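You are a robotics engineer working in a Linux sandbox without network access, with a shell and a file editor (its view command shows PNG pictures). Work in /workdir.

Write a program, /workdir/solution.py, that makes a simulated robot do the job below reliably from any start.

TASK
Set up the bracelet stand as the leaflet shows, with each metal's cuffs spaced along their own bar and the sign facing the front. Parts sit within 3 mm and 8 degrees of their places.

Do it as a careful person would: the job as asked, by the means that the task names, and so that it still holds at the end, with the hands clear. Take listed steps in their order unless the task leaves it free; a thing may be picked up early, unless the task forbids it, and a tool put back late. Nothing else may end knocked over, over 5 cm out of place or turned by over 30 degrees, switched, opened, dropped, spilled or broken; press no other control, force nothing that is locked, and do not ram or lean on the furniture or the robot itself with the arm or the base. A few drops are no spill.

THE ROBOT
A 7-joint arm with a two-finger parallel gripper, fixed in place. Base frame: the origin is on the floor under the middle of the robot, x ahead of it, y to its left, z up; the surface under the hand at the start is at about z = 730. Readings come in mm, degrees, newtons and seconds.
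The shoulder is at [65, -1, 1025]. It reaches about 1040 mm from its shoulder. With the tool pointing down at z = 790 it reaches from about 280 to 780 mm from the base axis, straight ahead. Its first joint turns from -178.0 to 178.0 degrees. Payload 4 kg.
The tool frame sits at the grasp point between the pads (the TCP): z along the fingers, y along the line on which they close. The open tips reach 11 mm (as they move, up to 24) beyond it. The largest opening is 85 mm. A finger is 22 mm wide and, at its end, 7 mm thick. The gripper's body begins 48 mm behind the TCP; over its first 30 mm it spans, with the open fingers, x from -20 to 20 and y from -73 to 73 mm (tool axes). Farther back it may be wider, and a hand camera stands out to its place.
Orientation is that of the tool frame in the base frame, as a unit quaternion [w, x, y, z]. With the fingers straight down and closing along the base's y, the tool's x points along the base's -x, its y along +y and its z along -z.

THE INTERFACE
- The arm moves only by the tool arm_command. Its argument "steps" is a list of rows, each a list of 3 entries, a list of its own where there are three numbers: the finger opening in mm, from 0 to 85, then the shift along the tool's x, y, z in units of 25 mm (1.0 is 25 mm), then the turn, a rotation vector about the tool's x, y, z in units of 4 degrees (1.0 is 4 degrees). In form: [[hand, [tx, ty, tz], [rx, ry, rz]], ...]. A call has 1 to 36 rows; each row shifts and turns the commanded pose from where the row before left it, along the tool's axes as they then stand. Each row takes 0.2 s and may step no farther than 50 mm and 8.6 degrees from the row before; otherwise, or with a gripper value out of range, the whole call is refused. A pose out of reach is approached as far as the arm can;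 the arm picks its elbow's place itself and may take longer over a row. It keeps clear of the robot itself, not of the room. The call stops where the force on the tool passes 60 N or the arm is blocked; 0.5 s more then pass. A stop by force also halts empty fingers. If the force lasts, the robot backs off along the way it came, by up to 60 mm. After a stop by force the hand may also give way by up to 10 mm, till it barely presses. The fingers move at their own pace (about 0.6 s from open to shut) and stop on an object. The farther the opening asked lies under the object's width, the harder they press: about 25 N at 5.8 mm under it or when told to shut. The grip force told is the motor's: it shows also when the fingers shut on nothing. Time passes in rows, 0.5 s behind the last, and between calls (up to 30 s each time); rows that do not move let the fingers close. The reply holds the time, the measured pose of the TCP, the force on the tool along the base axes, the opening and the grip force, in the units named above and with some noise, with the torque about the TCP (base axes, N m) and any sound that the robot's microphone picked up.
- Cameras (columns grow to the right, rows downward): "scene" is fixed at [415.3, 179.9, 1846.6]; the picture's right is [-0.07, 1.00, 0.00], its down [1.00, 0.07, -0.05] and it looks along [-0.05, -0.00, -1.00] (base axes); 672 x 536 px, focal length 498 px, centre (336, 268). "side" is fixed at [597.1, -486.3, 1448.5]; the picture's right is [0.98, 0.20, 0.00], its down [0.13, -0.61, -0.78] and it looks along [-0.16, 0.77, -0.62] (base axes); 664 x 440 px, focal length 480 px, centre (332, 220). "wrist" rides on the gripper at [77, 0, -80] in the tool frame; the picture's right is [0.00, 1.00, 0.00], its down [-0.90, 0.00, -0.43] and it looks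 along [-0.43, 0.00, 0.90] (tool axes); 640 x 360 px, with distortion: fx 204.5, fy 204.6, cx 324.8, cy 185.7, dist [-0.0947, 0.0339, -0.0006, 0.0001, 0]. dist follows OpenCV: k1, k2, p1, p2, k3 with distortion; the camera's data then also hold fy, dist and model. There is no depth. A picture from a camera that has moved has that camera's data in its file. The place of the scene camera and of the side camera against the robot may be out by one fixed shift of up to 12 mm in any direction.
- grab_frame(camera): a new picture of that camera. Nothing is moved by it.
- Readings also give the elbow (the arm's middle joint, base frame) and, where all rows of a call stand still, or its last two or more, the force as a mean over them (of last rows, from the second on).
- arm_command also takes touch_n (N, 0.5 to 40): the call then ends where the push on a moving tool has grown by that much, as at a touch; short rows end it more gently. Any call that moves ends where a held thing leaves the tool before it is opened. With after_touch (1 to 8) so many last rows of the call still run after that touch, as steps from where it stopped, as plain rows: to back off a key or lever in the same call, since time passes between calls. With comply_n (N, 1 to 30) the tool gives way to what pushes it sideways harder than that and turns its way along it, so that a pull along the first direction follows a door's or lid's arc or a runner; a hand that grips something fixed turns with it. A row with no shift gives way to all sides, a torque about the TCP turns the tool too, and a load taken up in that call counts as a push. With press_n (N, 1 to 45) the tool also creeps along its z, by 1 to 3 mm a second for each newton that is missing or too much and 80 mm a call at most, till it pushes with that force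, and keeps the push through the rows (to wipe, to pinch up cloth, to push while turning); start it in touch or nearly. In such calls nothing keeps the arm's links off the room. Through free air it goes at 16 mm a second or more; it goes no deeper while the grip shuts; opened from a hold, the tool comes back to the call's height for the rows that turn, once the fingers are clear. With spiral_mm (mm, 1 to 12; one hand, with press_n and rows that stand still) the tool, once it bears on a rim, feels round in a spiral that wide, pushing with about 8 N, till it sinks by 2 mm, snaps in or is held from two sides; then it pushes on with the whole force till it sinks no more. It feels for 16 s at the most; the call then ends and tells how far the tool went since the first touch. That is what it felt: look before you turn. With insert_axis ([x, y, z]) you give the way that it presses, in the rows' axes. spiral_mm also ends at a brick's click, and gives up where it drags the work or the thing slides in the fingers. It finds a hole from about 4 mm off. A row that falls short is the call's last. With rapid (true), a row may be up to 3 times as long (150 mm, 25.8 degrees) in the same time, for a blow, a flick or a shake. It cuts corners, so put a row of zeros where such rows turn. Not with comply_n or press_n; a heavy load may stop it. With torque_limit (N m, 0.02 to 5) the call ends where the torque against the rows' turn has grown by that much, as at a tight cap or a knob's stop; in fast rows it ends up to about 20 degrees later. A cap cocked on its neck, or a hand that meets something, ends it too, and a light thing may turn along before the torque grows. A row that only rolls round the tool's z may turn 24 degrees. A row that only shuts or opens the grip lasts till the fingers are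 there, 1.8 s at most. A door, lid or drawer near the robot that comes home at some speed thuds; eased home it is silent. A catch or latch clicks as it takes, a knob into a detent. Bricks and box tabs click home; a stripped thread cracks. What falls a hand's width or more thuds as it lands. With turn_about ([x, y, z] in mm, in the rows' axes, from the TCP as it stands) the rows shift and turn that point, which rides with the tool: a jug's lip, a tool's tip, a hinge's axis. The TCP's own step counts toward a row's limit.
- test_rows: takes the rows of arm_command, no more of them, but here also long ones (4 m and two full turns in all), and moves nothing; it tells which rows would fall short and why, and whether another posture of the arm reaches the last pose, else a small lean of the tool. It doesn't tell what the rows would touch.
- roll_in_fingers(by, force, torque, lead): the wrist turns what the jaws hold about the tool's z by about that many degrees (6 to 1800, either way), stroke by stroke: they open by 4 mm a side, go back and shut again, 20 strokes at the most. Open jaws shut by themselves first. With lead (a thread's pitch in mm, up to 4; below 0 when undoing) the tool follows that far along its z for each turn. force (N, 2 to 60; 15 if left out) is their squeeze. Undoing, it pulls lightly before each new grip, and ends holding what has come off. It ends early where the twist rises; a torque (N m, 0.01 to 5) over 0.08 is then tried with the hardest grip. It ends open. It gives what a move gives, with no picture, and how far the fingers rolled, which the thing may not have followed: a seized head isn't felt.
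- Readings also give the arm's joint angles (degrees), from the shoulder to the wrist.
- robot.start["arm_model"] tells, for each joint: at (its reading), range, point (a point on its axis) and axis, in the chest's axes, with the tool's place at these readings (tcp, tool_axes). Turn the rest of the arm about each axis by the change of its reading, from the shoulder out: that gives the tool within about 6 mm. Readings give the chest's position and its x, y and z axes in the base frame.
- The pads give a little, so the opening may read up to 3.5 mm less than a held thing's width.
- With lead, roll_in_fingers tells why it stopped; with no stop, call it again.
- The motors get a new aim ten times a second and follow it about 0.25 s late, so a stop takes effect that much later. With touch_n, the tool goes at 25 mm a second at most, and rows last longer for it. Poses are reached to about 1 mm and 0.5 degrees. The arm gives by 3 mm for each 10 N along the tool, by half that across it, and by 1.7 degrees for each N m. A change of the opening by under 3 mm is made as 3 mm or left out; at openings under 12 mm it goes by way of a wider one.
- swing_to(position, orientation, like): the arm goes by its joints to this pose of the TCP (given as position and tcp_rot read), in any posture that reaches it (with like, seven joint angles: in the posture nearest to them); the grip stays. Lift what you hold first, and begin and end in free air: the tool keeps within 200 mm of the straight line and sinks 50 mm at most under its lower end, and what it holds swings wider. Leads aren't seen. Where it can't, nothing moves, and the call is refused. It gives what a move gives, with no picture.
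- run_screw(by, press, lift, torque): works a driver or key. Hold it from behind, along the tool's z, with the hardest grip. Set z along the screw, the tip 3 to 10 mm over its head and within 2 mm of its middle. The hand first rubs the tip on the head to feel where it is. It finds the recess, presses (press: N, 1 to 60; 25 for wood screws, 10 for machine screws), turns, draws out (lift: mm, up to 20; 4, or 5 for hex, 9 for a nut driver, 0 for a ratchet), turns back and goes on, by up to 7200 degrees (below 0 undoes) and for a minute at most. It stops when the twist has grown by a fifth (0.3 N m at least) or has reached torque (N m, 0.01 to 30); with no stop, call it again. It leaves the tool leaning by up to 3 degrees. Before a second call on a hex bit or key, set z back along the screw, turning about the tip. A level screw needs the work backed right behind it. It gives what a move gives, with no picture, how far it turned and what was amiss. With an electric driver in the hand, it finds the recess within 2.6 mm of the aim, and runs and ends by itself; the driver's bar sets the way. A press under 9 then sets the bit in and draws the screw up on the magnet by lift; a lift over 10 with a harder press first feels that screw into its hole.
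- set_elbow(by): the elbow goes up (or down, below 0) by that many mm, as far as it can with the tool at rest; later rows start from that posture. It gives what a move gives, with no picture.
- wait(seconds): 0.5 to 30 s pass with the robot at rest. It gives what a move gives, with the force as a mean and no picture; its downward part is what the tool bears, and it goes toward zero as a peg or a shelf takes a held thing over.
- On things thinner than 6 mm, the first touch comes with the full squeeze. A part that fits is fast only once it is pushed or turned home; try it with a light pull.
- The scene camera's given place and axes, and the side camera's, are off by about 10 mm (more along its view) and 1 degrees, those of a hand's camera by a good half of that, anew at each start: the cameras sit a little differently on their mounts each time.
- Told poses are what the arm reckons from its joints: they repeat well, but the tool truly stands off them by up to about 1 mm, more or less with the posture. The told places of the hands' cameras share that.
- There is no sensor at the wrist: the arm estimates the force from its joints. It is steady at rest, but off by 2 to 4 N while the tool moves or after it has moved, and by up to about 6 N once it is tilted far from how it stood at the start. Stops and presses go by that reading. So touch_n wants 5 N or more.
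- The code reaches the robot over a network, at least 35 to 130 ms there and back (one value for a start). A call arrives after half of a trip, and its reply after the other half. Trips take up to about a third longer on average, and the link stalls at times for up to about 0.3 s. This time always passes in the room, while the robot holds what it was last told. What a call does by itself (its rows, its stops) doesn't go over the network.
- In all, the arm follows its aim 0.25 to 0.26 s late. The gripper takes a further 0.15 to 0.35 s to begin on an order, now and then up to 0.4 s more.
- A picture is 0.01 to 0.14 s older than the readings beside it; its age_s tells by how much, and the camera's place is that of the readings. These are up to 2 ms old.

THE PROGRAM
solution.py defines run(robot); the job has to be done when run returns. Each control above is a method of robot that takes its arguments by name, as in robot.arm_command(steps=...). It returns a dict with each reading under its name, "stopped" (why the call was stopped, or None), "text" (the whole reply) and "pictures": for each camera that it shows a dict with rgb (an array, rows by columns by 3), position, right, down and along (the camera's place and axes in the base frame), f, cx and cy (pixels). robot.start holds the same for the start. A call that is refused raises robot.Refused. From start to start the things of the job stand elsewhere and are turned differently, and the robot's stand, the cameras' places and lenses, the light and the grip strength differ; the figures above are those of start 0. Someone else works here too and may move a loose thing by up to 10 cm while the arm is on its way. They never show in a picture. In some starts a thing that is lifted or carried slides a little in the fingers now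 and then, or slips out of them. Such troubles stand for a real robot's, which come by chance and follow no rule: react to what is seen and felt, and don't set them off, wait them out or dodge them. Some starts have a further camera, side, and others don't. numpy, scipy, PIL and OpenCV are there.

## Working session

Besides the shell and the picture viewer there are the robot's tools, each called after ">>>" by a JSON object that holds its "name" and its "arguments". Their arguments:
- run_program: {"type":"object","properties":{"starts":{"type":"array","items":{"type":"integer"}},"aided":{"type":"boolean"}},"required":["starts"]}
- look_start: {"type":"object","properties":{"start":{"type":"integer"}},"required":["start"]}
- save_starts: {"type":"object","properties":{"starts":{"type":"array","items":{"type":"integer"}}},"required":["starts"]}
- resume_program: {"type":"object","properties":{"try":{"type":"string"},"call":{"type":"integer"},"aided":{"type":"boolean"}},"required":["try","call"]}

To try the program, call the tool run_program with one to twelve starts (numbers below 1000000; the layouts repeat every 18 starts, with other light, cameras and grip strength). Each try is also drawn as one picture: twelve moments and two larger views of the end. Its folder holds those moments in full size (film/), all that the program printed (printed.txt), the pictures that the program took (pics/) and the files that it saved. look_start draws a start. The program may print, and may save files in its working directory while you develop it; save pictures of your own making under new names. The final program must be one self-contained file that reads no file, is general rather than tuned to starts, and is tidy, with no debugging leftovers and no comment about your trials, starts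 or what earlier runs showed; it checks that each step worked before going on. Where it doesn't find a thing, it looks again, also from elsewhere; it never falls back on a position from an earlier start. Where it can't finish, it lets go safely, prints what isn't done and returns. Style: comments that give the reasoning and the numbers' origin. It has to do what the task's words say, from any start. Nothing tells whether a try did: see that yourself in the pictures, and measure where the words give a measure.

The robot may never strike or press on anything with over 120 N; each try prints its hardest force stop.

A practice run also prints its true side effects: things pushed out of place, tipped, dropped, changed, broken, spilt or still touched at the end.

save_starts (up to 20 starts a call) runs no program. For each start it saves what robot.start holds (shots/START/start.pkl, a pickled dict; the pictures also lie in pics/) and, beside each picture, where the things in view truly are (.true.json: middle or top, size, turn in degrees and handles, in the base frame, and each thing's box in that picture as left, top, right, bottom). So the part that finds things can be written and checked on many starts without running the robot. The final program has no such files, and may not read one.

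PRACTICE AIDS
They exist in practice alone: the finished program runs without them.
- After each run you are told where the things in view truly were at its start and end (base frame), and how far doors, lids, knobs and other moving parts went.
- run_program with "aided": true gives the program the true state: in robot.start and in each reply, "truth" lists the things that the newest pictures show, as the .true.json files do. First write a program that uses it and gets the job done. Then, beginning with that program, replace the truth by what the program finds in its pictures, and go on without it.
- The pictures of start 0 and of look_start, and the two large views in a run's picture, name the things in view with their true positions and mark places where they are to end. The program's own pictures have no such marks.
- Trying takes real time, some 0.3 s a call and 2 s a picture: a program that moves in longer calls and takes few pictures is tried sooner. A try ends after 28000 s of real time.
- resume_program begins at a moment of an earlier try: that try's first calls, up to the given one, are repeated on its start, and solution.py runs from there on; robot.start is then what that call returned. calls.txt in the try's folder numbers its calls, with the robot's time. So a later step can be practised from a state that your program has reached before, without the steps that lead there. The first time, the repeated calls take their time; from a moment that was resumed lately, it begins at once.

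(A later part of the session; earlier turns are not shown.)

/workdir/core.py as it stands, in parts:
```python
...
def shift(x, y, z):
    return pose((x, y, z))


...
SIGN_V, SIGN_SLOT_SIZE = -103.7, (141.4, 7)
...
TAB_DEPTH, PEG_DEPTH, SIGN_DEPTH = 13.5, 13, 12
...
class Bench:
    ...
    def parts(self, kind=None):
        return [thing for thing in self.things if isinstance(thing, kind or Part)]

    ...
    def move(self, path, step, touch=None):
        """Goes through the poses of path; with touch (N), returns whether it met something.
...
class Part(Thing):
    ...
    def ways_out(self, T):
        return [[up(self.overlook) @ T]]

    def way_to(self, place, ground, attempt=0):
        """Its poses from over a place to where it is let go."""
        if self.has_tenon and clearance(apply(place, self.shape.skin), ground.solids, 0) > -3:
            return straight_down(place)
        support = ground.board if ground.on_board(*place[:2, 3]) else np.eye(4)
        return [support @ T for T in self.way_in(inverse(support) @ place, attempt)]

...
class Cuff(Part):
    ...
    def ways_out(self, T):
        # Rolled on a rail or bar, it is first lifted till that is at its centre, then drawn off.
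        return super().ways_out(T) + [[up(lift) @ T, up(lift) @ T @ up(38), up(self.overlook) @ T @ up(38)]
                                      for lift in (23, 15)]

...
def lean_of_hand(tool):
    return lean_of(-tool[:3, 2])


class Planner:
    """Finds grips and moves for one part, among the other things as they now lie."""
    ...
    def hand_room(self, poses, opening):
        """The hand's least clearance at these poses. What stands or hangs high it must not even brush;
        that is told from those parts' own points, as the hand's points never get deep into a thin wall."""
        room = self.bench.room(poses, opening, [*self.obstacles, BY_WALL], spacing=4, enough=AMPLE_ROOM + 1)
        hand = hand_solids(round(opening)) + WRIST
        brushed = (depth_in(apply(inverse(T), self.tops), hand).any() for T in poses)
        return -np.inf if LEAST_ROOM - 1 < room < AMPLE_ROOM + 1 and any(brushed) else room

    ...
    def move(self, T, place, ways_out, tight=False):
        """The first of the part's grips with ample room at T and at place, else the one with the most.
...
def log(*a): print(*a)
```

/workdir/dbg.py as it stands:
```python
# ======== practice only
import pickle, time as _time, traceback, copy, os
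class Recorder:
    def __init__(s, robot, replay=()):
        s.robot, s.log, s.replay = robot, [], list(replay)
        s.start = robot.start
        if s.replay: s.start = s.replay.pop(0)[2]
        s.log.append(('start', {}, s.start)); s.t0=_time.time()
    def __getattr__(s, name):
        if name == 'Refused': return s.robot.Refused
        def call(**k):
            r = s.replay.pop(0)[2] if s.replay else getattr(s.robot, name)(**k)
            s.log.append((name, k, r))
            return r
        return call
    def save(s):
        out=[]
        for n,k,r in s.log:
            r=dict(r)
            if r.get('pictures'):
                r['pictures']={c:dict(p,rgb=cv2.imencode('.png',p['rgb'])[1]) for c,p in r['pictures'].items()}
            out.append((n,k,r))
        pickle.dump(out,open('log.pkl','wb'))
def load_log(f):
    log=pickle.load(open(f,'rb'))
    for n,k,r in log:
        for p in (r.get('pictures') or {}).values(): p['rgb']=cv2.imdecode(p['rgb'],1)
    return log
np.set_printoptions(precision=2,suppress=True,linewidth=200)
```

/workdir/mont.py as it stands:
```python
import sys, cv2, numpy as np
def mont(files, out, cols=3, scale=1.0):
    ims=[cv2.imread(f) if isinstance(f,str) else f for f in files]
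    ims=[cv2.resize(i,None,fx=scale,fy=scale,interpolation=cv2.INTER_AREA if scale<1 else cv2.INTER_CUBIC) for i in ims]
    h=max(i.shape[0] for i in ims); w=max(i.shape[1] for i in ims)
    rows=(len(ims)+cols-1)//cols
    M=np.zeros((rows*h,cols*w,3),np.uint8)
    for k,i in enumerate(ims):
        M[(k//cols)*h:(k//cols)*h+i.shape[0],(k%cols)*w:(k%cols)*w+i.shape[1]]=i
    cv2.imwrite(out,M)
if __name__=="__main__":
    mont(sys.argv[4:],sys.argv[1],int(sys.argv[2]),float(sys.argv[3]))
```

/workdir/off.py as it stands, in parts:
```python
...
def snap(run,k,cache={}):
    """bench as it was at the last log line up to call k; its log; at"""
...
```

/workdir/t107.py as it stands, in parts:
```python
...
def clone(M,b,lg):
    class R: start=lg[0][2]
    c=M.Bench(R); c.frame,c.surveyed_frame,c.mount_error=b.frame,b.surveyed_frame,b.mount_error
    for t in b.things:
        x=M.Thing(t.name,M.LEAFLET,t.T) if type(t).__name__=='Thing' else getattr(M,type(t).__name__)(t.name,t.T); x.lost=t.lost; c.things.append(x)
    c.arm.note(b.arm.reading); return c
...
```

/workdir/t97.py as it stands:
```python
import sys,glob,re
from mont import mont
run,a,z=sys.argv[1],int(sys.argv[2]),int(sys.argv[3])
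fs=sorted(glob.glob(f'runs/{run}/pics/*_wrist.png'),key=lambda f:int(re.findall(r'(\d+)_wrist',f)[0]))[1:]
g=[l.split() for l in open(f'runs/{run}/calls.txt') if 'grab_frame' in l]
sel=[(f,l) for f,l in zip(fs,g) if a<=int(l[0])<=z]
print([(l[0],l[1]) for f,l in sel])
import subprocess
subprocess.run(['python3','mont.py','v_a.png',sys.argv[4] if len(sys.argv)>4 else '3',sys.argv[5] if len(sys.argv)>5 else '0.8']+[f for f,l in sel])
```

>>> {"name": "run_program", "arguments": {"starts": [184,185,186,187,188,189,190,191,192,193,194,195]}}

```text
start 184: the program ran to its end; ended at 1340 s after 706 calls; force stops 0; side effects: none; picture: runs/061_start184/film.png
truly, at the start (base frame, mm): stepped side middle [182.0, 654.0, 811.0], turned -45.0 degrees; stepped side middle [216.0, 620.0, 811.0], turned -45.0 degrees; velvet bar middle [245.0, 576.0, 751.0], turned 45.0 degrees; velvet bar middle [284.0, 537.0, 751.0], turned 45.0 degrees; velvet bar middle [323.0, 499.0, 751.0], turned 45.0 degrees; copper cuff middle [657.0, 122.0, 776.0], turned -45.0 degrees; copper cuff middle [552.0, 86.0, 776.0], turned -45.0 degrees; copper cuff middle [762.0, 159.0, 776.0], turned -45.0 degrees; brass cuff middle [620.0, 18.0, 776.0], turned -45.0 degrees; brass cuff middle [623.0, 156.0, 776.0], turned -45.0 degrees; brass cuff middle [728.0, 193.0, 776.0], turned -45.0 degrees; aluminium cuff middle [694.0, 227.0, 776.0], turned -45.0 degrees; aluminium cuff middle [691.0, 88.0, 776.0], turned -45.0 degrees; aluminium cuff middle [586.0, 52.0, 776.0], turned -45.0 degrees; shop sign middle [159.0, 433.0, 760.0], turned -45.0 degrees; ring post middle [416.0, 105.0, 767.0], turned -86.0 degrees
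truly, at the end (base frame, mm): stepped side middle [328.0, 408.0, 816.0], turned -45.0 degrees; stepped side middle [469.0, 267.0, 816.0], turned -45.0 degrees; velvet bar middle [442.0, 382.0, 878.0], turned -45.0 degrees; velvet bar middle [398.0, 339.0, 848.0], turned -45.0 degrees; velvet bar middle [355.0, 294.0, 818.0], turned -45.0 degrees; copper cuff middle [355.0, 294.0, 805.0], turned -44.0 degrees; copper cuff middle [316.0, 332.0, 805.0], turned -45.0 degrees; copper cuff middle [393.0, 255.0, 805.0], turned -45.0 degrees; brass cuff middle [360.0, 377.0, 835.0], turned -45.0 degrees; brass cuff middle [399.0, 337.0, 835.0], turned -45.0 degrees; brass cuff middle [438.0, 298.0, 835.0], turned -45.0 degrees; aluminium cuff middle [482.0, 342.0, 865.0], turned -45.0 degrees; aluminium cuff middle [442.0, 381.0, 865.0], turned -44.0 degrees; aluminium cuff middle [404.0, 420.0, 865.0], turned -45.0 degrees; shop sign middle [325.0, 264.0, 765.0], turned -45.0 degrees; ring post middle [484.0, 196.0, 782.0], turned 135.0 degrees
The stand is set up.

start 185: the program ran to its end; ended at 1106 s after 604 calls; force stops 0; side effects: none; picture: runs/061_start185/film.png
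truly, at the start (base frame, mm): stepped side middle [491.0, 184.0, 811.0], turned -90.0 degrees; stepped side middle [491.0, 136.0, 811.0], turned -90.0 degrees; velvet bar middle [481.0, 84.0, 751.0], turned 0.0 degrees; velvet bar middle [481.0, 29.0, 751.0], turned 0.0 degrees; velvet bar middle [481.0, -26.0, 751.0], turned 0.0 degrees; copper cuff middle [451.0, -528.0, 776.0], turned -90.0 degrees; copper cuff middle [351.0, -480.0, 776.0], turned -90.0 degrees; copper cuff middle [551.0, -576.0, 776.0], turned -90.0 degrees; brass cuff middle [351.0, -576.0, 776.0], turned -90.0 degrees; brass cuff middle [451.0, -480.0, 776.0], turned -90.0 degrees; brass cuff middle [551.0, -528.0, 776.0], turned -90.0 degrees; aluminium cuff middle [551.0, -480.0, 776.0], turned -90.0 degrees; aluminium cuff middle [451.0, -576.0, 776.0], turned -90.0 degrees; aluminium cuff middle [351.0, -528.0, 776.0], turned -90.0 degrees; shop sign middle [319.0, 44.0, 760.0], turned -90.0 degrees; ring post middle [590.0, -177.0, 776.0], turned -14.0 degrees
truly, at the end (base frame, mm): stepped side middle [421.0, -93.0, 816.0], turned -90.0 degrees; stepped side middle [420.0, -293.0, 816.0], turned -90.0 degrees; velvet bar middle [483.0, -193.0, 878.0], turned -90.0 degrees; velvet bar middle [420.0, -192.0, 848.0], turned -90.0 degrees; velvet bar middle [359.0, -193.0, 818.0], turned -90.0 degrees; copper cuff middle [359.0, -193.0, 805.0], turned -89.0 degrees; copper cuff middle [359.0, -138.0, 805.0], turned -90.0 degrees; copper cuff middle [359.0, -248.0, 805.0], turned -89.0 degrees; brass cuff middle [420.0, -138.0, 835.0], turned -89.0 degrees; brass cuff middle [420.0, -193.0, 835.0], turned -90.0 degrees; brass cuff middle [420.0, -249.0, 835.0], turned -90.0 degrees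; aluminium cuff middle [483.0, -248.0, 865.0], turned -89.0 degrees; aluminium cuff middle [482.0, -193.0, 865.0], turned -90.0 degrees; aluminium cuff middle [483.0, -139.0, 865.0], turned -90.0 degrees; shop sign middle [317.0, -193.0, 765.0], turned -90.0 degrees; ring post middle [381.0, -353.0, 782.0], turned -90.0 degrees
The stand is set up.

start 186: the program ran to its end; ended at 1293 s after 666 calls; force stops 0; side effects: none; picture: runs/061_start186/film.png
truly, at the start (base frame, mm): stepped side middle [441.0, 284.0, 811.0], turned -90.0 degrees; stepped side middle [441.0, 236.0, 811.0], turned -90.0 degrees; velvet bar middle [431.0, 184.0, 751.0], turned 0.0 degrees; velvet bar middle [431.0, 129.0, 751.0], turned 0.0 degrees; velvet bar middle [431.0, 74.0, 751.0], turned 0.0 degrees; copper cuff middle [401.0, -428.0, 776.0], turned -90.0 degrees; copper cuff middle [301.0, -380.0, 776.0], turned -90.0 degrees; copper cuff middle [501.0, -476.0, 776.0], turned -90.0 degrees; brass cuff middle [301.0, -476.0, 776.0], turned -90.0 degrees; brass cuff middle [401.0, -380.0, 776.0], turned -90.0 degrees; brass cuff middle [501.0, -428.0, 776.0], turned -90.0 degrees; aluminium cuff middle [501.0, -380.0, 776.0], turned -90.0 degrees; aluminium cuff middle [401.0, -476.0, 776.0], turned -90.0 degrees; aluminium cuff middle [301.0, -428.0, 776.0], turned -90.0 degrees; shop sign middle [269.0, 144.0, 760.0], turned -90.0 degrees; ring post middle [532.0, -329.0, 776.0], turned 55.0 degrees
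truly, at the end (base frame, mm): stepped side middle [372.0, 7.0, 816.0], turned -90.0 degrees; stepped side middle [371.0, -193.0, 816.0], turned -90.0 degrees; velvet bar middle [434.0, -93.0, 878.0], turned -90.0 degrees; velvet bar middle [371.0, -92.0, 848.0], turned -90.0 degrees; velvet bar middle [309.0, -93.0, 818.0], turned -90.0 degrees; copper cuff middle [309.0, -93.0, 805.0], turned -89.0 degrees; copper cuff middle [310.0, -38.0, 805.0], turned -90.0 degrees; copper cuff middle [309.0, -148.0, 805.0], turned -88.0 degrees; brass cuff middle [372.0, -37.0, 835.0], turned -89.0 degrees; brass cuff middle [371.0, -93.0, 835.0], turned -89.0 degrees; brass cuff middle [371.0, -147.0, 835.0], turned -88.0 degrees; aluminium cuff middle [434.0, -148.0, 865.0], turned -89.0 degrees; aluminium cuff middle [434.0, -93.0, 865.0], turned -90.0 degrees; aluminium cuff middle [434.0, -38.0, 865.0], turned -90.0 degrees; shop sign middle [267.0, -93.0, 765.0], turned -90.0 degrees; ring post middle [331.0, -253.0, 782.0], turned 90.0 degrees
Trouble: the bar is not where it was.
The stand is set up.

start 187: the program ran to its end; ended at 1259 s after 673 calls; force stops 0; side effects: none; picture: runs/061_start187/film.png
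truly, at the start (base frame, mm): stepped side middle [491.0, 334.0, 811.0], turned -90.0 degrees; stepped side middle [491.0, 286.0, 811.0], turned -90.0 degrees; velvet bar middle [481.0, 234.0, 751.0], turned 0.0 degrees; velvet bar middle [481.0, 179.0, 751.0], turned 0.0 degrees; velvet bar middle [481.0, 124.0, 751.0], turned 0.0 degrees; copper cuff middle [451.0, -378.0, 776.0], turned -90.0 degrees; copper cuff middle [351.0, -330.0, 776.0], turned -90.0 degrees; copper cuff middle [551.0, -426.0, 776.0], turned -90.0 degrees; brass cuff middle [351.0, -426.0, 776.0], turned -90.0 degrees; brass cuff middle [451.0, -330.0, 776.0], turned -90.0 degrees; brass cuff middle [551.0, -378.0, 776.0], turned -90.0 degrees; aluminium cuff middle [551.0, -330.0, 776.0], turned -90.0 degrees; aluminium cuff middle [451.0, -426.0, 776.0], turned -90.0 degrees; aluminium cuff middle [351.0, -378.0, 776.0], turned -90.0 degrees; shop sign middle [319.0, 194.0, 760.0], turned -90.0 degrees; ring post middle [643.0, 92.0, 767.0], turned -41.0 degrees
truly, at the end (base frame, mm): stepped side middle [421.0, 57.0, 816.0], turned -90.0 degrees; stepped side middle [421.0, -143.0, 816.0], turned -90.0 degrees; velvet bar middle [483.0, -43.0, 878.0], turned -90.0 degrees; velvet bar middle [421.0, -43.0, 848.0], turned -90.0 degrees; velvet bar middle [359.0, -43.0, 818.0], turned -90.0 degrees; copper cuff middle [359.0, -43.0, 805.0], turned -90.0 degrees; copper cuff middle [360.0, 12.0, 805.0], turned -90.0 degrees; copper cuff middle [360.0, -98.0, 805.0], turned -90.0 degrees; brass cuff middle [421.0, 12.0, 835.0], turned -90.0 degrees; brass cuff middle [420.0, -43.0, 835.0], turned -90.0 degrees; brass cuff middle [421.0, -98.0, 835.0], turned -90.0 degrees; aluminium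 cuff middle [483.0, -99.0, 865.0], turned -90.0 degrees; aluminium cuff middle [483.0, -43.0, 865.0], turned -90.0 degrees; aluminium cuff middle [483.0, 12.0, 865.0], turned -89.0 degrees; shop sign middle [319.0, 194.0, 760.0], turned -90.0 degrees; ring post middle [381.0, -203.0, 782.0], turned 90.0 degrees
Stopped: there is no room to grip the sign.
Not in place: sign.

start 188: the program ran to its end; ended at 1126 s after 611 calls; force stops 0; side effects: none; picture: runs/061_start188/film.png
truly, at the start (base frame, mm): stepped side middle [252.0, 513.0, 811.0], turned -45.0 degrees; stepped side middle [286.0, 479.0, 811.0], turned -45.0 degrees; velvet bar middle [316.0, 435.0, 751.0], turned 45.0 degrees; velvet bar middle [355.0, 396.0, 751.0], turned 45.0 degrees; velvet bar middle [394.0, 357.0, 751.0], turned 45.0 degrees; copper cuff middle [728.0, -19.0, 776.0], turned -45.0 degrees; copper cuff middle [623.0, -56.0, 776.0], turned -45.0 degrees; copper cuff middle [832.0, 18.0, 776.0], turned -45.0 degrees; brass cuff middle [691.0, -124.0, 776.0], turned -45.0 degrees; brass cuff middle [694.0, 15.0, 776.0], turned -45.0 degrees; brass cuff middle [798.0, 52.0, 776.0], turned -45.0 degrees; aluminium cuff middle [764.0, 86.0, 776.0], turned -45.0 degrees; aluminium cuff middle [762.0, -53.0, 776.0], turned -45.0 degrees; aluminium cuff middle [657.0, -90.0, 776.0], turned -45.0 degrees; shop sign middle [230.0, 292.0, 760.0], turned -45.0 degrees; ring post middle [631.0, 3.0, 776.0], turned 48.0 degrees
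truly, at the end (base frame, mm): stepped side middle [399.0, 268.0, 816.0], turned -45.0 degrees; stepped side middle [540.0, 126.0, 816.0], turned -45.0 degrees; velvet bar middle [513.0, 241.0, 878.0], turned -45.0 degrees; velvet bar middle [469.0, 197.0, 848.0], turned -45.0 degrees; velvet bar middle [426.0, 153.0, 818.0], turned -45.0 degrees; copper cuff middle [426.0, 153.0, 805.0], turned -45.0 degrees; copper cuff middle [387.0, 191.0, 805.0], turned -45.0 degrees; copper cuff middle [465.0, 114.0, 805.0], turned -45.0 degrees; brass cuff middle [431.0, 235.0, 835.0], turned -45.0 degrees; brass cuff middle [470.0, 195.0, 835.0], turned -45.0 degrees; brass cuff middle [508.0, 158.0, 835.0], turned -45.0 degrees; aluminium cuff middle [552.0, 201.0, 865.0], turned -45.0 degrees; aluminium cuff middle [514.0, 240.0, 865.0], turned -45.0 degrees; aluminium cuff middle [475.0, 279.0, 865.0], turned -45.0 degrees; shop sign middle [396.0, 123.0, 765.0], turned -45.0 degrees; ring post middle [555.0, 55.0, 782.0], turned 45.0 degrees
The stand is set up.

start 189: the program ran to its end; ended at 1335 s after 713 calls; force stops 0; side effects: none; picture: runs/061_start189/film.png
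truly, at the start (base frame, mm): stepped side middle [217.0, 619.0, 811.0], turned -45.0 degrees; stepped side middle [251.0, 585.0, 811.0], turned -45.0 degrees; velvet bar middle [281.0, 541.0, 751.0], turned 45.0 degrees; velvet bar middle [320.0, 502.0, 751.0], turned 45.0 degrees; velvet bar middle [359.0, 463.0, 751.0], turned 45.0 degrees; copper cuff middle [692.0, 87.0, 776.0], turned -45.0 degrees; copper cuff middle [588.0, 50.0, 776.0], turned -45.0 degrees; copper cuff middle [797.0, 124.0, 776.0], turned -45.0 degrees; brass cuff middle [655.0, -18.0, 776.0], turned -45.0 degrees; brass cuff middle [658.0, 121.0, 776.0], turned -45.0 degrees; brass cuff middle [763.0, 158.0, 776.0], turned -45.0 degrees; aluminium cuff middle [729.0, 192.0, 776.0], turned -45.0 degrees; aluminium cuff middle [726.0, 53.0, 776.0], turned -45.0 degrees; aluminium cuff middle [622.0, 16.0, 776.0], turned -45.0 degrees; shop sign middle [194.0, 398.0, 760.0], turned -45.0 degrees; ring post middle [510.0, 560.0, 767.0], turned 20.0 degrees
truly, at the end (base frame, mm): stepped side middle [363.0, 373.0, 816.0], turned -45.0 degrees; stepped side middle [505.0, 232.0, 816.0], turned -45.0 degrees; velvet bar middle [478.0, 346.0, 878.0], turned -45.0 degrees; velvet bar middle [434.0, 302.0, 848.0], turned -45.0 degrees; velvet bar middle [390.0, 259.0, 818.0], turned -45.0 degrees; copper cuff middle [391.0, 259.0, 805.0], turned -45.0 degrees; copper cuff middle [352.0, 298.0, 805.0], turned -45.0 degrees; copper cuff middle [429.0, 220.0, 805.0], turned -44.0 degrees; brass cuff middle [395.0, 341.0, 835.0], turned -45.0 degrees; brass cuff middle [434.0, 302.0, 835.0], turned -45.0 degrees; brass cuff middle [473.0, 264.0, 835.0], turned -45.0 degrees; aluminium cuff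 middle [517.0, 307.0, 865.0], turned -45.0 degrees; aluminium cuff middle [478.0, 345.0, 865.0], turned -45.0 degrees; aluminium cuff middle [439.0, 385.0, 865.0], turned -45.0 degrees; shop sign middle [361.0, 229.0, 765.0], turned -45.0 degrees; ring post middle [519.0, 161.0, 782.0], turned 45.0 degrees
The stand is set up.

start 190: the program ran to its end; ended at 1175 s after 644 calls; force stops 0; side effects: none; picture: runs/061_start190/film.png
truly, at the start (base frame, mm): stepped side middle [491.0, 284.0, 811.0], turned -90.0 degrees; stepped side middle [491.0, 236.0, 811.0], turned -90.0 degrees; velvet bar middle [481.0, 184.0, 751.0], turned 0.0 degrees; velvet bar middle [481.0, 129.0, 751.0], turned 0.0 degrees; velvet bar middle [481.0, 74.0, 751.0], turned 0.0 degrees; copper cuff middle [451.0, -428.0, 776.0], turned -90.0 degrees; copper cuff middle [351.0, -380.0, 776.0], turned -90.0 degrees; copper cuff middle [551.0, -476.0, 776.0], turned -90.0 degrees; brass cuff middle [351.0, -476.0, 776.0], turned -90.0 degrees; brass cuff middle [451.0, -380.0, 776.0], turned -90.0 degrees; brass cuff middle [551.0, -428.0, 776.0], turned -90.0 degrees; aluminium cuff middle [551.0, -380.0, 776.0], turned -90.0 degrees; aluminium cuff middle [451.0, -476.0, 776.0], turned -90.0 degrees; aluminium cuff middle [351.0, -428.0, 776.0], turned -90.0 degrees; shop sign middle [319.0, 144.0, 760.0], turned -90.0 degrees; ring post middle [630.0, -291.0, 767.0], turned -18.0 degrees
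truly, at the end (base frame, mm): stepped side middle [421.0, 7.0, 816.0], turned -90.0 degrees; stepped side middle [421.0, -193.0, 816.0], turned -90.0 degrees; velvet bar middle [482.0, -93.0, 878.0], turned -90.0 degrees; velvet bar middle [421.0, -92.0, 848.0], turned -90.0 degrees; velvet bar middle [359.0, -93.0, 818.0], turned -90.0 degrees; copper cuff middle [359.0, -93.0, 805.0], turned -90.0 degrees; copper cuff middle [359.0, -38.0, 805.0], turned -90.0 degrees; copper cuff middle [359.0, -148.0, 805.0], turned -90.0 degrees; brass cuff middle [421.0, -38.0, 835.0], turned -89.0 degrees; brass cuff middle [420.0, -93.0, 835.0], turned -90.0 degrees; brass cuff middle [420.0, -148.0, 835.0], turned -90.0 degrees; aluminium cuff middle [482.0, -148.0, 865.0], turned -90.0 degrees; aluminium cuff middle [482.0, -92.0, 865.0], turned -90.0 degrees; aluminium cuff middle [482.0, -38.0, 865.0], turned -90.0 degrees; shop sign middle [317.0, -93.0, 765.0], turned -90.0 degrees; ring post middle [381.0, -253.0, 782.0], turned -180.0 degrees
Trouble: the brass ring is not where it was.
The stand is set up.

start 191: the program ran to its end; ended at 1315 s after 697 calls; force stops 0; side effects: none; picture: runs/061_start191/film.png
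truly, at the start (base frame, mm): stepped side middle [441.0, 184.0, 811.0], turned -90.0 degrees; stepped side middle [441.0, 136.0, 811.0], turned -90.0 degrees; velvet bar middle [431.0, 84.0, 751.0], turned 0.0 degrees; velvet bar middle [431.0, 29.0, 751.0], turned 0.0 degrees; velvet bar middle [431.0, -26.0, 751.0], turned 0.0 degrees; copper cuff middle [401.0, -528.0, 776.0], turned -90.0 degrees; copper cuff middle [301.0, -480.0, 776.0], turned -90.0 degrees; copper cuff middle [501.0, -576.0, 776.0], turned -90.0 degrees; brass cuff middle [301.0, -576.0, 776.0], turned -90.0 degrees; brass cuff middle [401.0, -480.0, 776.0], turned -90.0 degrees; brass cuff middle [501.0, -528.0, 776.0], turned -90.0 degrees; aluminium cuff middle [501.0, -480.0, 776.0], turned -90.0 degrees; aluminium cuff middle [401.0, -576.0, 776.0], turned -90.0 degrees; aluminium cuff middle [301.0, -528.0, 776.0], turned -90.0 degrees; shop sign middle [269.0, 44.0, 760.0], turned -90.0 degrees; ring post middle [589.0, 3.0, 767.0], turned 102.0 degrees
truly, at the end (base frame, mm): stepped side middle [371.0, -93.0, 816.0], turned -90.0 degrees; stepped side middle [370.0, -293.0, 816.0], turned -90.0 degrees; velvet bar middle [432.0, -192.0, 878.0], turned -90.0 degrees; velvet bar middle [370.0, -193.0, 848.0], turned -90.0 degrees; velvet bar middle [308.0, -193.0, 818.0], turned -90.0 degrees; copper cuff middle [308.0, -193.0, 805.0], turned -90.0 degrees; copper cuff middle [308.0, -137.0, 805.0], turned -89.0 degrees; copper cuff middle [308.0, -248.0, 805.0], turned -90.0 degrees; brass cuff middle [370.0, -139.0, 835.0], turned -90.0 degrees; brass cuff middle [371.0, -193.0, 835.0], turned -90.0 degrees; brass cuff middle [370.0, -247.0, 835.0], turned -90.0 degrees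; aluminium cuff middle [432.0, -249.0, 865.0], turned -90.0 degrees; aluminium cuff middle [432.0, -192.0, 865.0], turned -90.0 degrees; aluminium cuff middle [432.0, -139.0, 865.0], turned -90.0 degrees; shop sign middle [267.0, -193.0, 765.0], turned -90.0 degrees; ring post middle [331.0, -353.0, 782.0], turned 0.0 degrees
Trouble: the bar slipped out of the fingers.
Trouble: the brass cuff has shifted in the fingers.
The stand is set up.

start 192: the program ran to its end; ended at 1145 s after 618 calls; force stops 0; side effects: none; picture: runs/061_start192/film.png
truly, at the start (base frame, mm): stepped side middle [441.0, 284.0, 811.0], turned -90.0 degrees; stepped side middle [441.0, 236.0, 811.0], turned -90.0 degrees; velvet bar middle [431.0, 184.0, 751.0], turned 0.0 degrees; velvet bar middle [431.0, 129.0, 751.0], turned 0.0 degrees; velvet bar middle [431.0, 74.0, 751.0], turned 0.0 degrees; copper cuff middle [401.0, -428.0, 776.0], turned -90.0 degrees; copper cuff middle [301.0, -380.0, 776.0], turned -90.0 degrees; copper cuff middle [501.0, -476.0, 776.0], turned -90.0 degrees; brass cuff middle [301.0, -476.0, 776.0], turned -90.0 degrees; brass cuff middle [401.0, -380.0, 776.0], turned -90.0 degrees; brass cuff middle [501.0, -428.0, 776.0], turned -90.0 degrees; aluminium cuff middle [501.0, -380.0, 776.0], turned -90.0 degrees; aluminium cuff middle [401.0, -476.0, 776.0], turned -90.0 degrees; aluminium cuff middle [301.0, -428.0, 776.0], turned -90.0 degrees; shop sign middle [269.0, 144.0, 760.0], turned -90.0 degrees; ring post middle [546.0, -40.0, 776.0], turned -157.0 degrees
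truly, at the end (base frame, mm): stepped side middle [371.0, 7.0, 816.0], turned -90.0 degrees; stepped side middle [370.0, -193.0, 816.0], turned -90.0 degrees; velvet bar middle [433.0, -93.0, 878.0], turned -90.0 degrees; velvet bar middle [370.0, -92.0, 848.0], turned -90.0 degrees; velvet bar middle [308.0, -92.0, 818.0], turned -90.0 degrees; copper cuff middle [308.0, -93.0, 805.0], turned -90.0 degrees; copper cuff middle [309.0, -39.0, 805.0], turned -90.0 degrees; copper cuff middle [308.0, -149.0, 805.0], turned -90.0 degrees; brass cuff middle [370.0, -38.0, 835.0], turned -89.0 degrees; brass cuff middle [370.0, -93.0, 835.0], turned -90.0 degrees; brass cuff middle [370.0, -148.0, 835.0], turned -90.0 degrees; aluminium cuff middle [433.0, -148.0, 865.0], turned -90.0 degrees; aluminium cuff middle [432.0, -93.0, 865.0], turned -90.0 degrees; aluminium cuff middle [433.0, -38.0, 865.0], turned -90.0 degrees; shop sign middle [267.0, -93.0, 765.0], turned -90.0 degrees; ring post middle [331.0, -253.0, 782.0], turned -180.0 degrees
The stand is set up.

start 193: the program ran to its end; ended at 1535 s after 806 calls; force stops 0; side effects: none; picture: runs/061_start193/film.png
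truly, at the start (base frame, mm): stepped side middle [491.0, 384.0, 811.0], turned -90.0 degrees; stepped side middle [491.0, 336.0, 811.0], turned -90.0 degrees; velvet bar middle [481.0, 284.0, 751.0], turned 0.0 degrees; velvet bar middle [481.0, 229.0, 751.0], turned 0.0 degrees; velvet bar middle [481.0, 174.0, 751.0], turned 0.0 degrees; copper cuff middle [451.0, -328.0, 776.0], turned -90.0 degrees; copper cuff middle [351.0, -280.0, 776.0], turned -90.0 degrees; copper cuff middle [551.0, -376.0, 776.0], turned -90.0 degrees; brass cuff middle [351.0, -376.0, 776.0], turned -90.0 degrees; brass cuff middle [451.0, -280.0, 776.0], turned -90.0 degrees; brass cuff middle [551.0, -328.0, 776.0], turned -90.0 degrees; aluminium cuff middle [551.0, -280.0, 776.0], turned -90.0 degrees; aluminium cuff middle [451.0, -376.0, 776.0], turned -90.0 degrees; aluminium cuff middle [351.0, -328.0, 776.0], turned -90.0 degrees; shop sign middle [319.0, 244.0, 760.0], turned -90.0 degrees; ring post middle [585.0, -73.0, 776.0], turned 81.0 degrees
truly, at the end (base frame, mm): stepped side middle [420.0, 107.0, 816.0], turned -90.0 degrees; stepped side middle [421.0, -93.0, 816.0], turned -90.0 degrees; velvet bar middle [483.0, 7.0, 878.0], turned -90.0 degrees; velvet bar middle [421.0, 8.0, 848.0], turned -90.0 degrees; velvet bar middle [359.0, 7.0, 818.0], turned -90.0 degrees; copper cuff middle [359.0, 7.0, 805.0], turned -89.0 degrees; copper cuff middle [358.0, 61.0, 805.0], turned -90.0 degrees; copper cuff middle [359.0, -48.0, 805.0], turned -90.0 degrees; brass cuff middle [420.0, 62.0, 835.0], turned -90.0 degrees; brass cuff middle [421.0, 7.0, 835.0], turned -90.0 degrees; brass cuff middle [421.0, -49.0, 835.0], turned -90.0 degrees; aluminium cuff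 middle [483.0, -48.0, 865.0], turned -90.0 degrees; aluminium cuff middle [483.0, 7.0, 865.0], turned -90.0 degrees; aluminium cuff middle [483.0, 63.0, 865.0], turned -90.0 degrees; shop sign middle [317.0, 7.0, 765.0], turned -90.0 degrees; ring post middle [381.0, -153.0, 782.0], turned 0.0 degrees
Trouble: the aluminium cuff slipped out of the fingers.
The stand is set up.

start 194: the program ran to its end; ended at 1373 s after 731 calls; force stops 0; side effects: none; picture: runs/061_start194/film.png
truly, at the start (base frame, mm): stepped side middle [111.0, 654.0, 811.0], turned -45.0 degrees; stepped side middle [145.0, 620.0, 811.0], turned -45.0 degrees; velvet bar middle [175.0, 576.0, 751.0], turned 45.0 degrees; velvet bar middle [214.0, 537.0, 751.0], turned 45.0 degrees; velvet bar middle [252.0, 499.0, 751.0], turned 45.0 degrees; copper cuff middle [586.0, 122.0, 776.0], turned -45.0 degrees; copper cuff middle [482.0, 86.0, 776.0], turned -45.0 degrees; copper cuff middle [691.0, 159.0, 776.0], turned -45.0 degrees; brass cuff middle [549.0, 18.0, 776.0], turned -45.0 degrees; brass cuff middle [552.0, 156.0, 776.0], turned -45.0 degrees; brass cuff middle [657.0, 193.0, 776.0], turned -45.0 degrees; aluminium cuff middle [623.0, 227.0, 776.0], turned -45.0 degrees; aluminium cuff middle [620.0, 88.0, 776.0], turned -45.0 degrees; aluminium cuff middle [515.0, 52.0, 776.0], turned -45.0 degrees; shop sign middle [88.0, 433.0, 760.0], turned -45.0 degrees; ring post middle [641.0, 345.0, 767.0], turned 140.0 degrees
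truly, at the end (base frame, mm): stepped side middle [258.0, 409.0, 816.0], turned -45.0 degrees; stepped side middle [399.0, 268.0, 816.0], turned -45.0 degrees; velvet bar middle [373.0, 382.0, 878.0], turned 135.0 degrees; velvet bar middle [329.0, 338.0, 848.0], turned 135.0 degrees; velvet bar middle [285.0, 295.0, 818.0], turned 135.0 degrees; copper cuff middle [286.0, 295.0, 805.0], turned -45.0 degrees; copper cuff middle [246.0, 333.0, 805.0], turned -44.0 degrees; copper cuff middle [323.0, 257.0, 805.0], turned -43.0 degrees; brass cuff middle [289.0, 378.0, 835.0], turned -45.0 degrees; brass cuff middle [329.0, 338.0, 835.0], turned -45.0 degrees; brass cuff middle [368.0, 300.0, 835.0], turned -44.0 degrees; aluminium cuff middle [412.0, 343.0, 865.0], turned -45.0 degrees; aluminium cuff middle [372.0, 383.0, 865.0], turned -44.0 degrees; aluminium cuff middle [334.0, 421.0, 865.0], turned -44.0 degrees; shop sign middle [255.0, 264.0, 765.0], turned -45.0 degrees; ring post middle [413.0, 197.0, 782.0], turned 135.0 degrees
Trouble: the aluminium cuff has shifted in the fingers.
Trouble: the post does not go into its place.
The stand is set up.

start 195: the program ran to its end; ended at 1173 s after 619 calls; force stops 0; side effects: none; picture: runs/061_start195/film.png
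truly, at the start (base frame, mm): stepped side middle [441.0, 284.0, 811.0], turned -90.0 degrees; stepped side middle [441.0, 236.0, 811.0], turned -90.0 degrees; velvet bar middle [431.0, 184.0, 751.0], turned 0.0 degrees; velvet bar middle [431.0, 129.0, 751.0], turned 0.0 degrees; velvet bar middle [431.0, 74.0, 751.0], turned 0.0 degrees; copper cuff middle [401.0, -428.0, 776.0], turned -90.0 degrees; copper cuff middle [301.0, -380.0, 776.0], turned -90.0 degrees; copper cuff middle [501.0, -476.0, 776.0], turned -90.0 degrees; brass cuff middle [301.0, -476.0, 776.0], turned -90.0 degrees; brass cuff middle [401.0, -380.0, 776.0], turned -90.0 degrees; brass cuff middle [501.0, -428.0, 776.0], turned -90.0 degrees; aluminium cuff middle [501.0, -380.0, 776.0], turned -90.0 degrees; aluminium cuff middle [401.0, -476.0, 776.0], turned -90.0 degrees; aluminium cuff middle [301.0, -428.0, 776.0], turned -90.0 degrees; shop sign middle [269.0, 144.0, 760.0], turned -90.0 degrees; ring post middle [572.0, -155.0, 767.0], turned -123.0 degrees
truly, at the end (base frame, mm): stepped side middle [371.0, 7.0, 816.0], turned -90.0 degrees; stepped side middle [371.0, -193.0, 816.0], turned -90.0 degrees; velvet bar middle [433.0, -93.0, 878.0], turned -90.0 degrees; velvet bar middle [371.0, -93.0, 848.0], turned -90.0 degrees; velvet bar middle [309.0, -93.0, 818.0], turned -90.0 degrees; copper cuff middle [309.0, -93.0, 805.0], turned -89.0 degrees; copper cuff middle [309.0, -38.0, 805.0], turned -89.0 degrees; copper cuff middle [309.0, -148.0, 805.0], turned -90.0 degrees; brass cuff middle [370.0, -38.0, 835.0], turned -90.0 degrees; brass cuff middle [370.0, -93.0, 835.0], turned -90.0 degrees; brass cuff middle [371.0, -148.0, 835.0], turned -90.0 degrees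; aluminium cuff middle [433.0, -148.0, 865.0], turned -90.0 degrees; aluminium cuff middle [433.0, -93.0, 865.0], turned -90.0 degrees; aluminium cuff middle [433.0, -38.0, 865.0], turned -90.0 degrees; shop sign middle [267.0, -93.0, 765.0], turned -90.0 degrees; ring post middle [331.0, -253.0, 782.0], turned 90.0 degrees
Trouble: the fingers met something at the bar.
The stand is set up.
```

```bash
cd /workdir; cat > t108.py <<'E'
import re,sys,time
import off, core as N, core_old as O
from off import *
exec(open('t107.py').read().split('for run in')[0].split('from off import *')[1])
rng=np.random.default_rng(0)
for run in sys.argv[1:]:
    L=open(f'runs/{run}/log.txt').read().split('\n')
    l=[l for l in L if 'plan sign' in l][0]; k=int(l[1:].split(']')[0]); b,lg,_=snap(run,k)
    b.things=[t for t in b.things if t.T is not None]
    print(l,[(t.name,t.T[:3,3].round(1).tolist()) for t in b.things if abs(t.T[1,3]+62)<5 and abs(t.T[0,3])<90])
    place=shift(0,SIGN_V,-SIGN_DEPTH)
    for d in ((0,0,0),(0,0,.5),(0,0,1),(0,0,2),(0,-1,0),(0,-2,0),(0,-1,1),(0,-2,2)):
      for kind in ('Bar','Cuff'):
        res=[]
        for M in (O,N):
            c=clone(M,b,lg); s=c.parts(M.Sign)[0]
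            for t in c.parts(getattr(M,kind)): t.T=shift(*d)@t.T
            P=M.Planner(c,s); m=P.move(s.T,place,P.ways_out(s.T)); res.append(m and (round(m.room,1),round(lean_of_hand(m.place@m.grip.T)),round(P.hand_room([s.way_to(place,c.ground)[-1]@m.grip.T],6),1)))
        print('  ',kind,d,res)
E
OMP_NUM_THREADS=1 python3 t108.py 056_start7; ls runs/061_start187 runs/061_start187/pics | head -20; tail -30 runs/061_start187/calls.txt | cut -c1-150
```

```text
[969] plan sign 4.5 6 1 [  26.41 -122.87  -12.      0.      0.      5.1 ] []
   Bar (0, 0, 0) [None, None]
   Cuff (0, 0, 0) [None, None]
   Bar (0, 0, 0.5) [None, None]
   Cuff (0, 0, 0.5) [None, None]
   Bar (0, 0, 1) [None, None]
   Cuff (0, 0, 1) [None, None]
   Bar (0, 0, 2) [None, None]
   Cuff (0, 0, 2) [None, None]
   Bar (0, -1, 0) [None, None]
   Cuff (0, -1, 0) [None, None]
   Bar (0, -2, 0) [None, None]
   Cuff (0, -2, 0) [None, None]
   Bar (0, -1, 1) [None, None]
   Cuff (0, -1, 1) [None, None]
   Bar (0, -2, 2) [None, None]
   Cuff (0, -2, 2) [None, None]
runs/061_start187:
calls.txt
film
film.png
pics
printed.txt
solution.py

runs/061_start187/pics:
000_scene.json
000_scene.png
000_side.json
000_side.png
000_wrist.json
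000_wrist.png
004_wrist.json
004_wrist.png
007_wrist.json
007_wrist.png
009_wrist.json
644 1199.7 s grab_frame
645 1200.8 s arm_command
646 1202.6 s arm_command
647 1203.8 s arm_command
648 1204.0 s grab_frame
649 1206.5 s arm_command
650 1207.5 s arm_command
651 1208.7 s arm_command
652 1208.9 s grab_frame
653 1211.7 s arm_command
654 1211.8 s grab_frame
655 1214.1 s arm_command
656 1214.2 s grab_frame
657 1215.5 s arm_command
658 1219.4 s arm_command
659 1220.2 s arm_command
660 1221.5 s arm_command
661 1223.3 s arm_command
662 1223.4 s grab_frame
663 1225.3 s arm_command
664 1233.1 s arm_command
665 1233.9 s arm_command
666 1235.3 s set_elbow
667 1236.9 s arm_command
668 1238.2 s set_elbow
669 1238.3 s grab_frame
670 1244.6 s arm_command
671 1244.7 s grab_frame
672 1257.8 s arm_command
673 1258.7 s set_elbow
```

```bash
cd /workdir && OMP_NUM_THREADS=1 python3 t108.py 055_start5 046_start154; python3 t97.py 061_start187 640 673 3 1
```

```text
[595] plan sign 4.6 6 1 [   3.78 -118.99  -12.      0.     -0.     -0.78] []
   Bar (0, 0, 0) [None, None]
   Cuff (0, 0, 0) [None, None]
   Bar (0, 0, 0.5) [None, None]
   Cuff (0, 0, 0.5) [None, None]
   Bar (0, 0, 1) [None, None]
   Cuff (0, 0, 1) [None, None]
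   Bar (0, 0, 2) [None, None]
   Cuff (0, 0, 2) [None, None]
   Bar (0, -1, 0) [None, None]
   Cuff (0, -1, 0) [None, None]
   Bar (0, -2, 0) [None, None]
   Cuff (0, -2, 0) [None, None]
   Bar (0, -1, 1) [None, None]
   Cuff (0, -1, 1) [None, None]
   Bar (0, -2, 2) [None, None]
   Cuff (0, -2, 2) [None, None]
[646] plan sign 4.5 6 1 [   0.  -103.7  -12.     0.     0.     0. ] [('bar', [-0.2, -62.1, 61.5]), ('copper cuff', [-55.5, -62.7, 46.6]), ('copper cuff', [0.7, -62.4, 46.4]), ('copper cuff', [54.7, -62.4, 46.8])]
   Bar (0, 0, 0) [(np.float64(4.5), 0, 5), (np.float64(4.5), 0, 5)]
   Cuff (0, 0, 0) [(np.float64(4.5), 0, 5), (np.float64(4.5), 0, 5)]
   Bar (0, 0, 0.5) [(np.float64(4.3), 0, 5), (np.float64(4.3), 0, 5)]
   Cuff (0, 0, 0.5) [(np.float64(4.5), 0, 5), (np.float64(4.5), 0, 5)]
   Bar (0, 0, 1) [(np.float64(4.0), 0, np.float64(4.8)), (np.float64(4.0), 0, np.float64(4.8))]
   Cuff (0, 0, 1) [(np.float64(4.5), 0, np.float64(4.8)), (np.float64(4.5), 0, np.float64(4.8))]
   Bar (0, 0, 2) [(np.float64(3.1), 0, np.float64(4.0)), (np.float64(3.1), 0, np.float64(4.0))]
   Cuff (0, 0, 2) [(np.float64(4.3), 0, np.float64(4.4)), (np.float64(4.3), 0, np.float64(4.4))]
   Bar (0, -1, 0) [(np.float64(4.4), 0, np.float64(4.9)), (np.float64(4.4), 0, np.float64(4.9))]
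   Cuff (0, -1, 0) [(np.float64(4.5), 0, 5), (np.float64(4.5), 0, 5)]
   Bar (0, -2, 0) [(np.float64(4.1), 0, np.float64(4.4)), (np.float64(4.1), 0, np.float64(4.4))]
   Cuff (0, -2, 0) [(np.float64(4.5), 0, 5), (np.float64(4.5), 0, 5)]
   Bar (0, -1, 1) [(np.float64(3.5), 0, np.float64(4.3)), (np.float64(3.5), 0, np.float64(4.3))]
   Cuff (0, -1, 1) [(np.float64(4.5), 0, np.float64(4.8)), (np.float64(4.5), 0, np.float64(4.8))]
   Bar (0, -2, 2) [(np.float64(2.2), 0, np.float64(2.9)), (np.float64(2.2), 0, np.float64(2.9))]
   Cuff (0, -2, 2) [(np.float64(4.2), 0, np.float64(4.3)), (np.float64(4.2), 0, np.float64(4.3))]
[('644', '1199.7'), ('648', '1204.0'), ('652', '1208.9'), ('654', '1211.8'), ('656', '1214.2'), ('662', '1223.4'), ('669', '1238.3'), ('671', '1244.7')]
```

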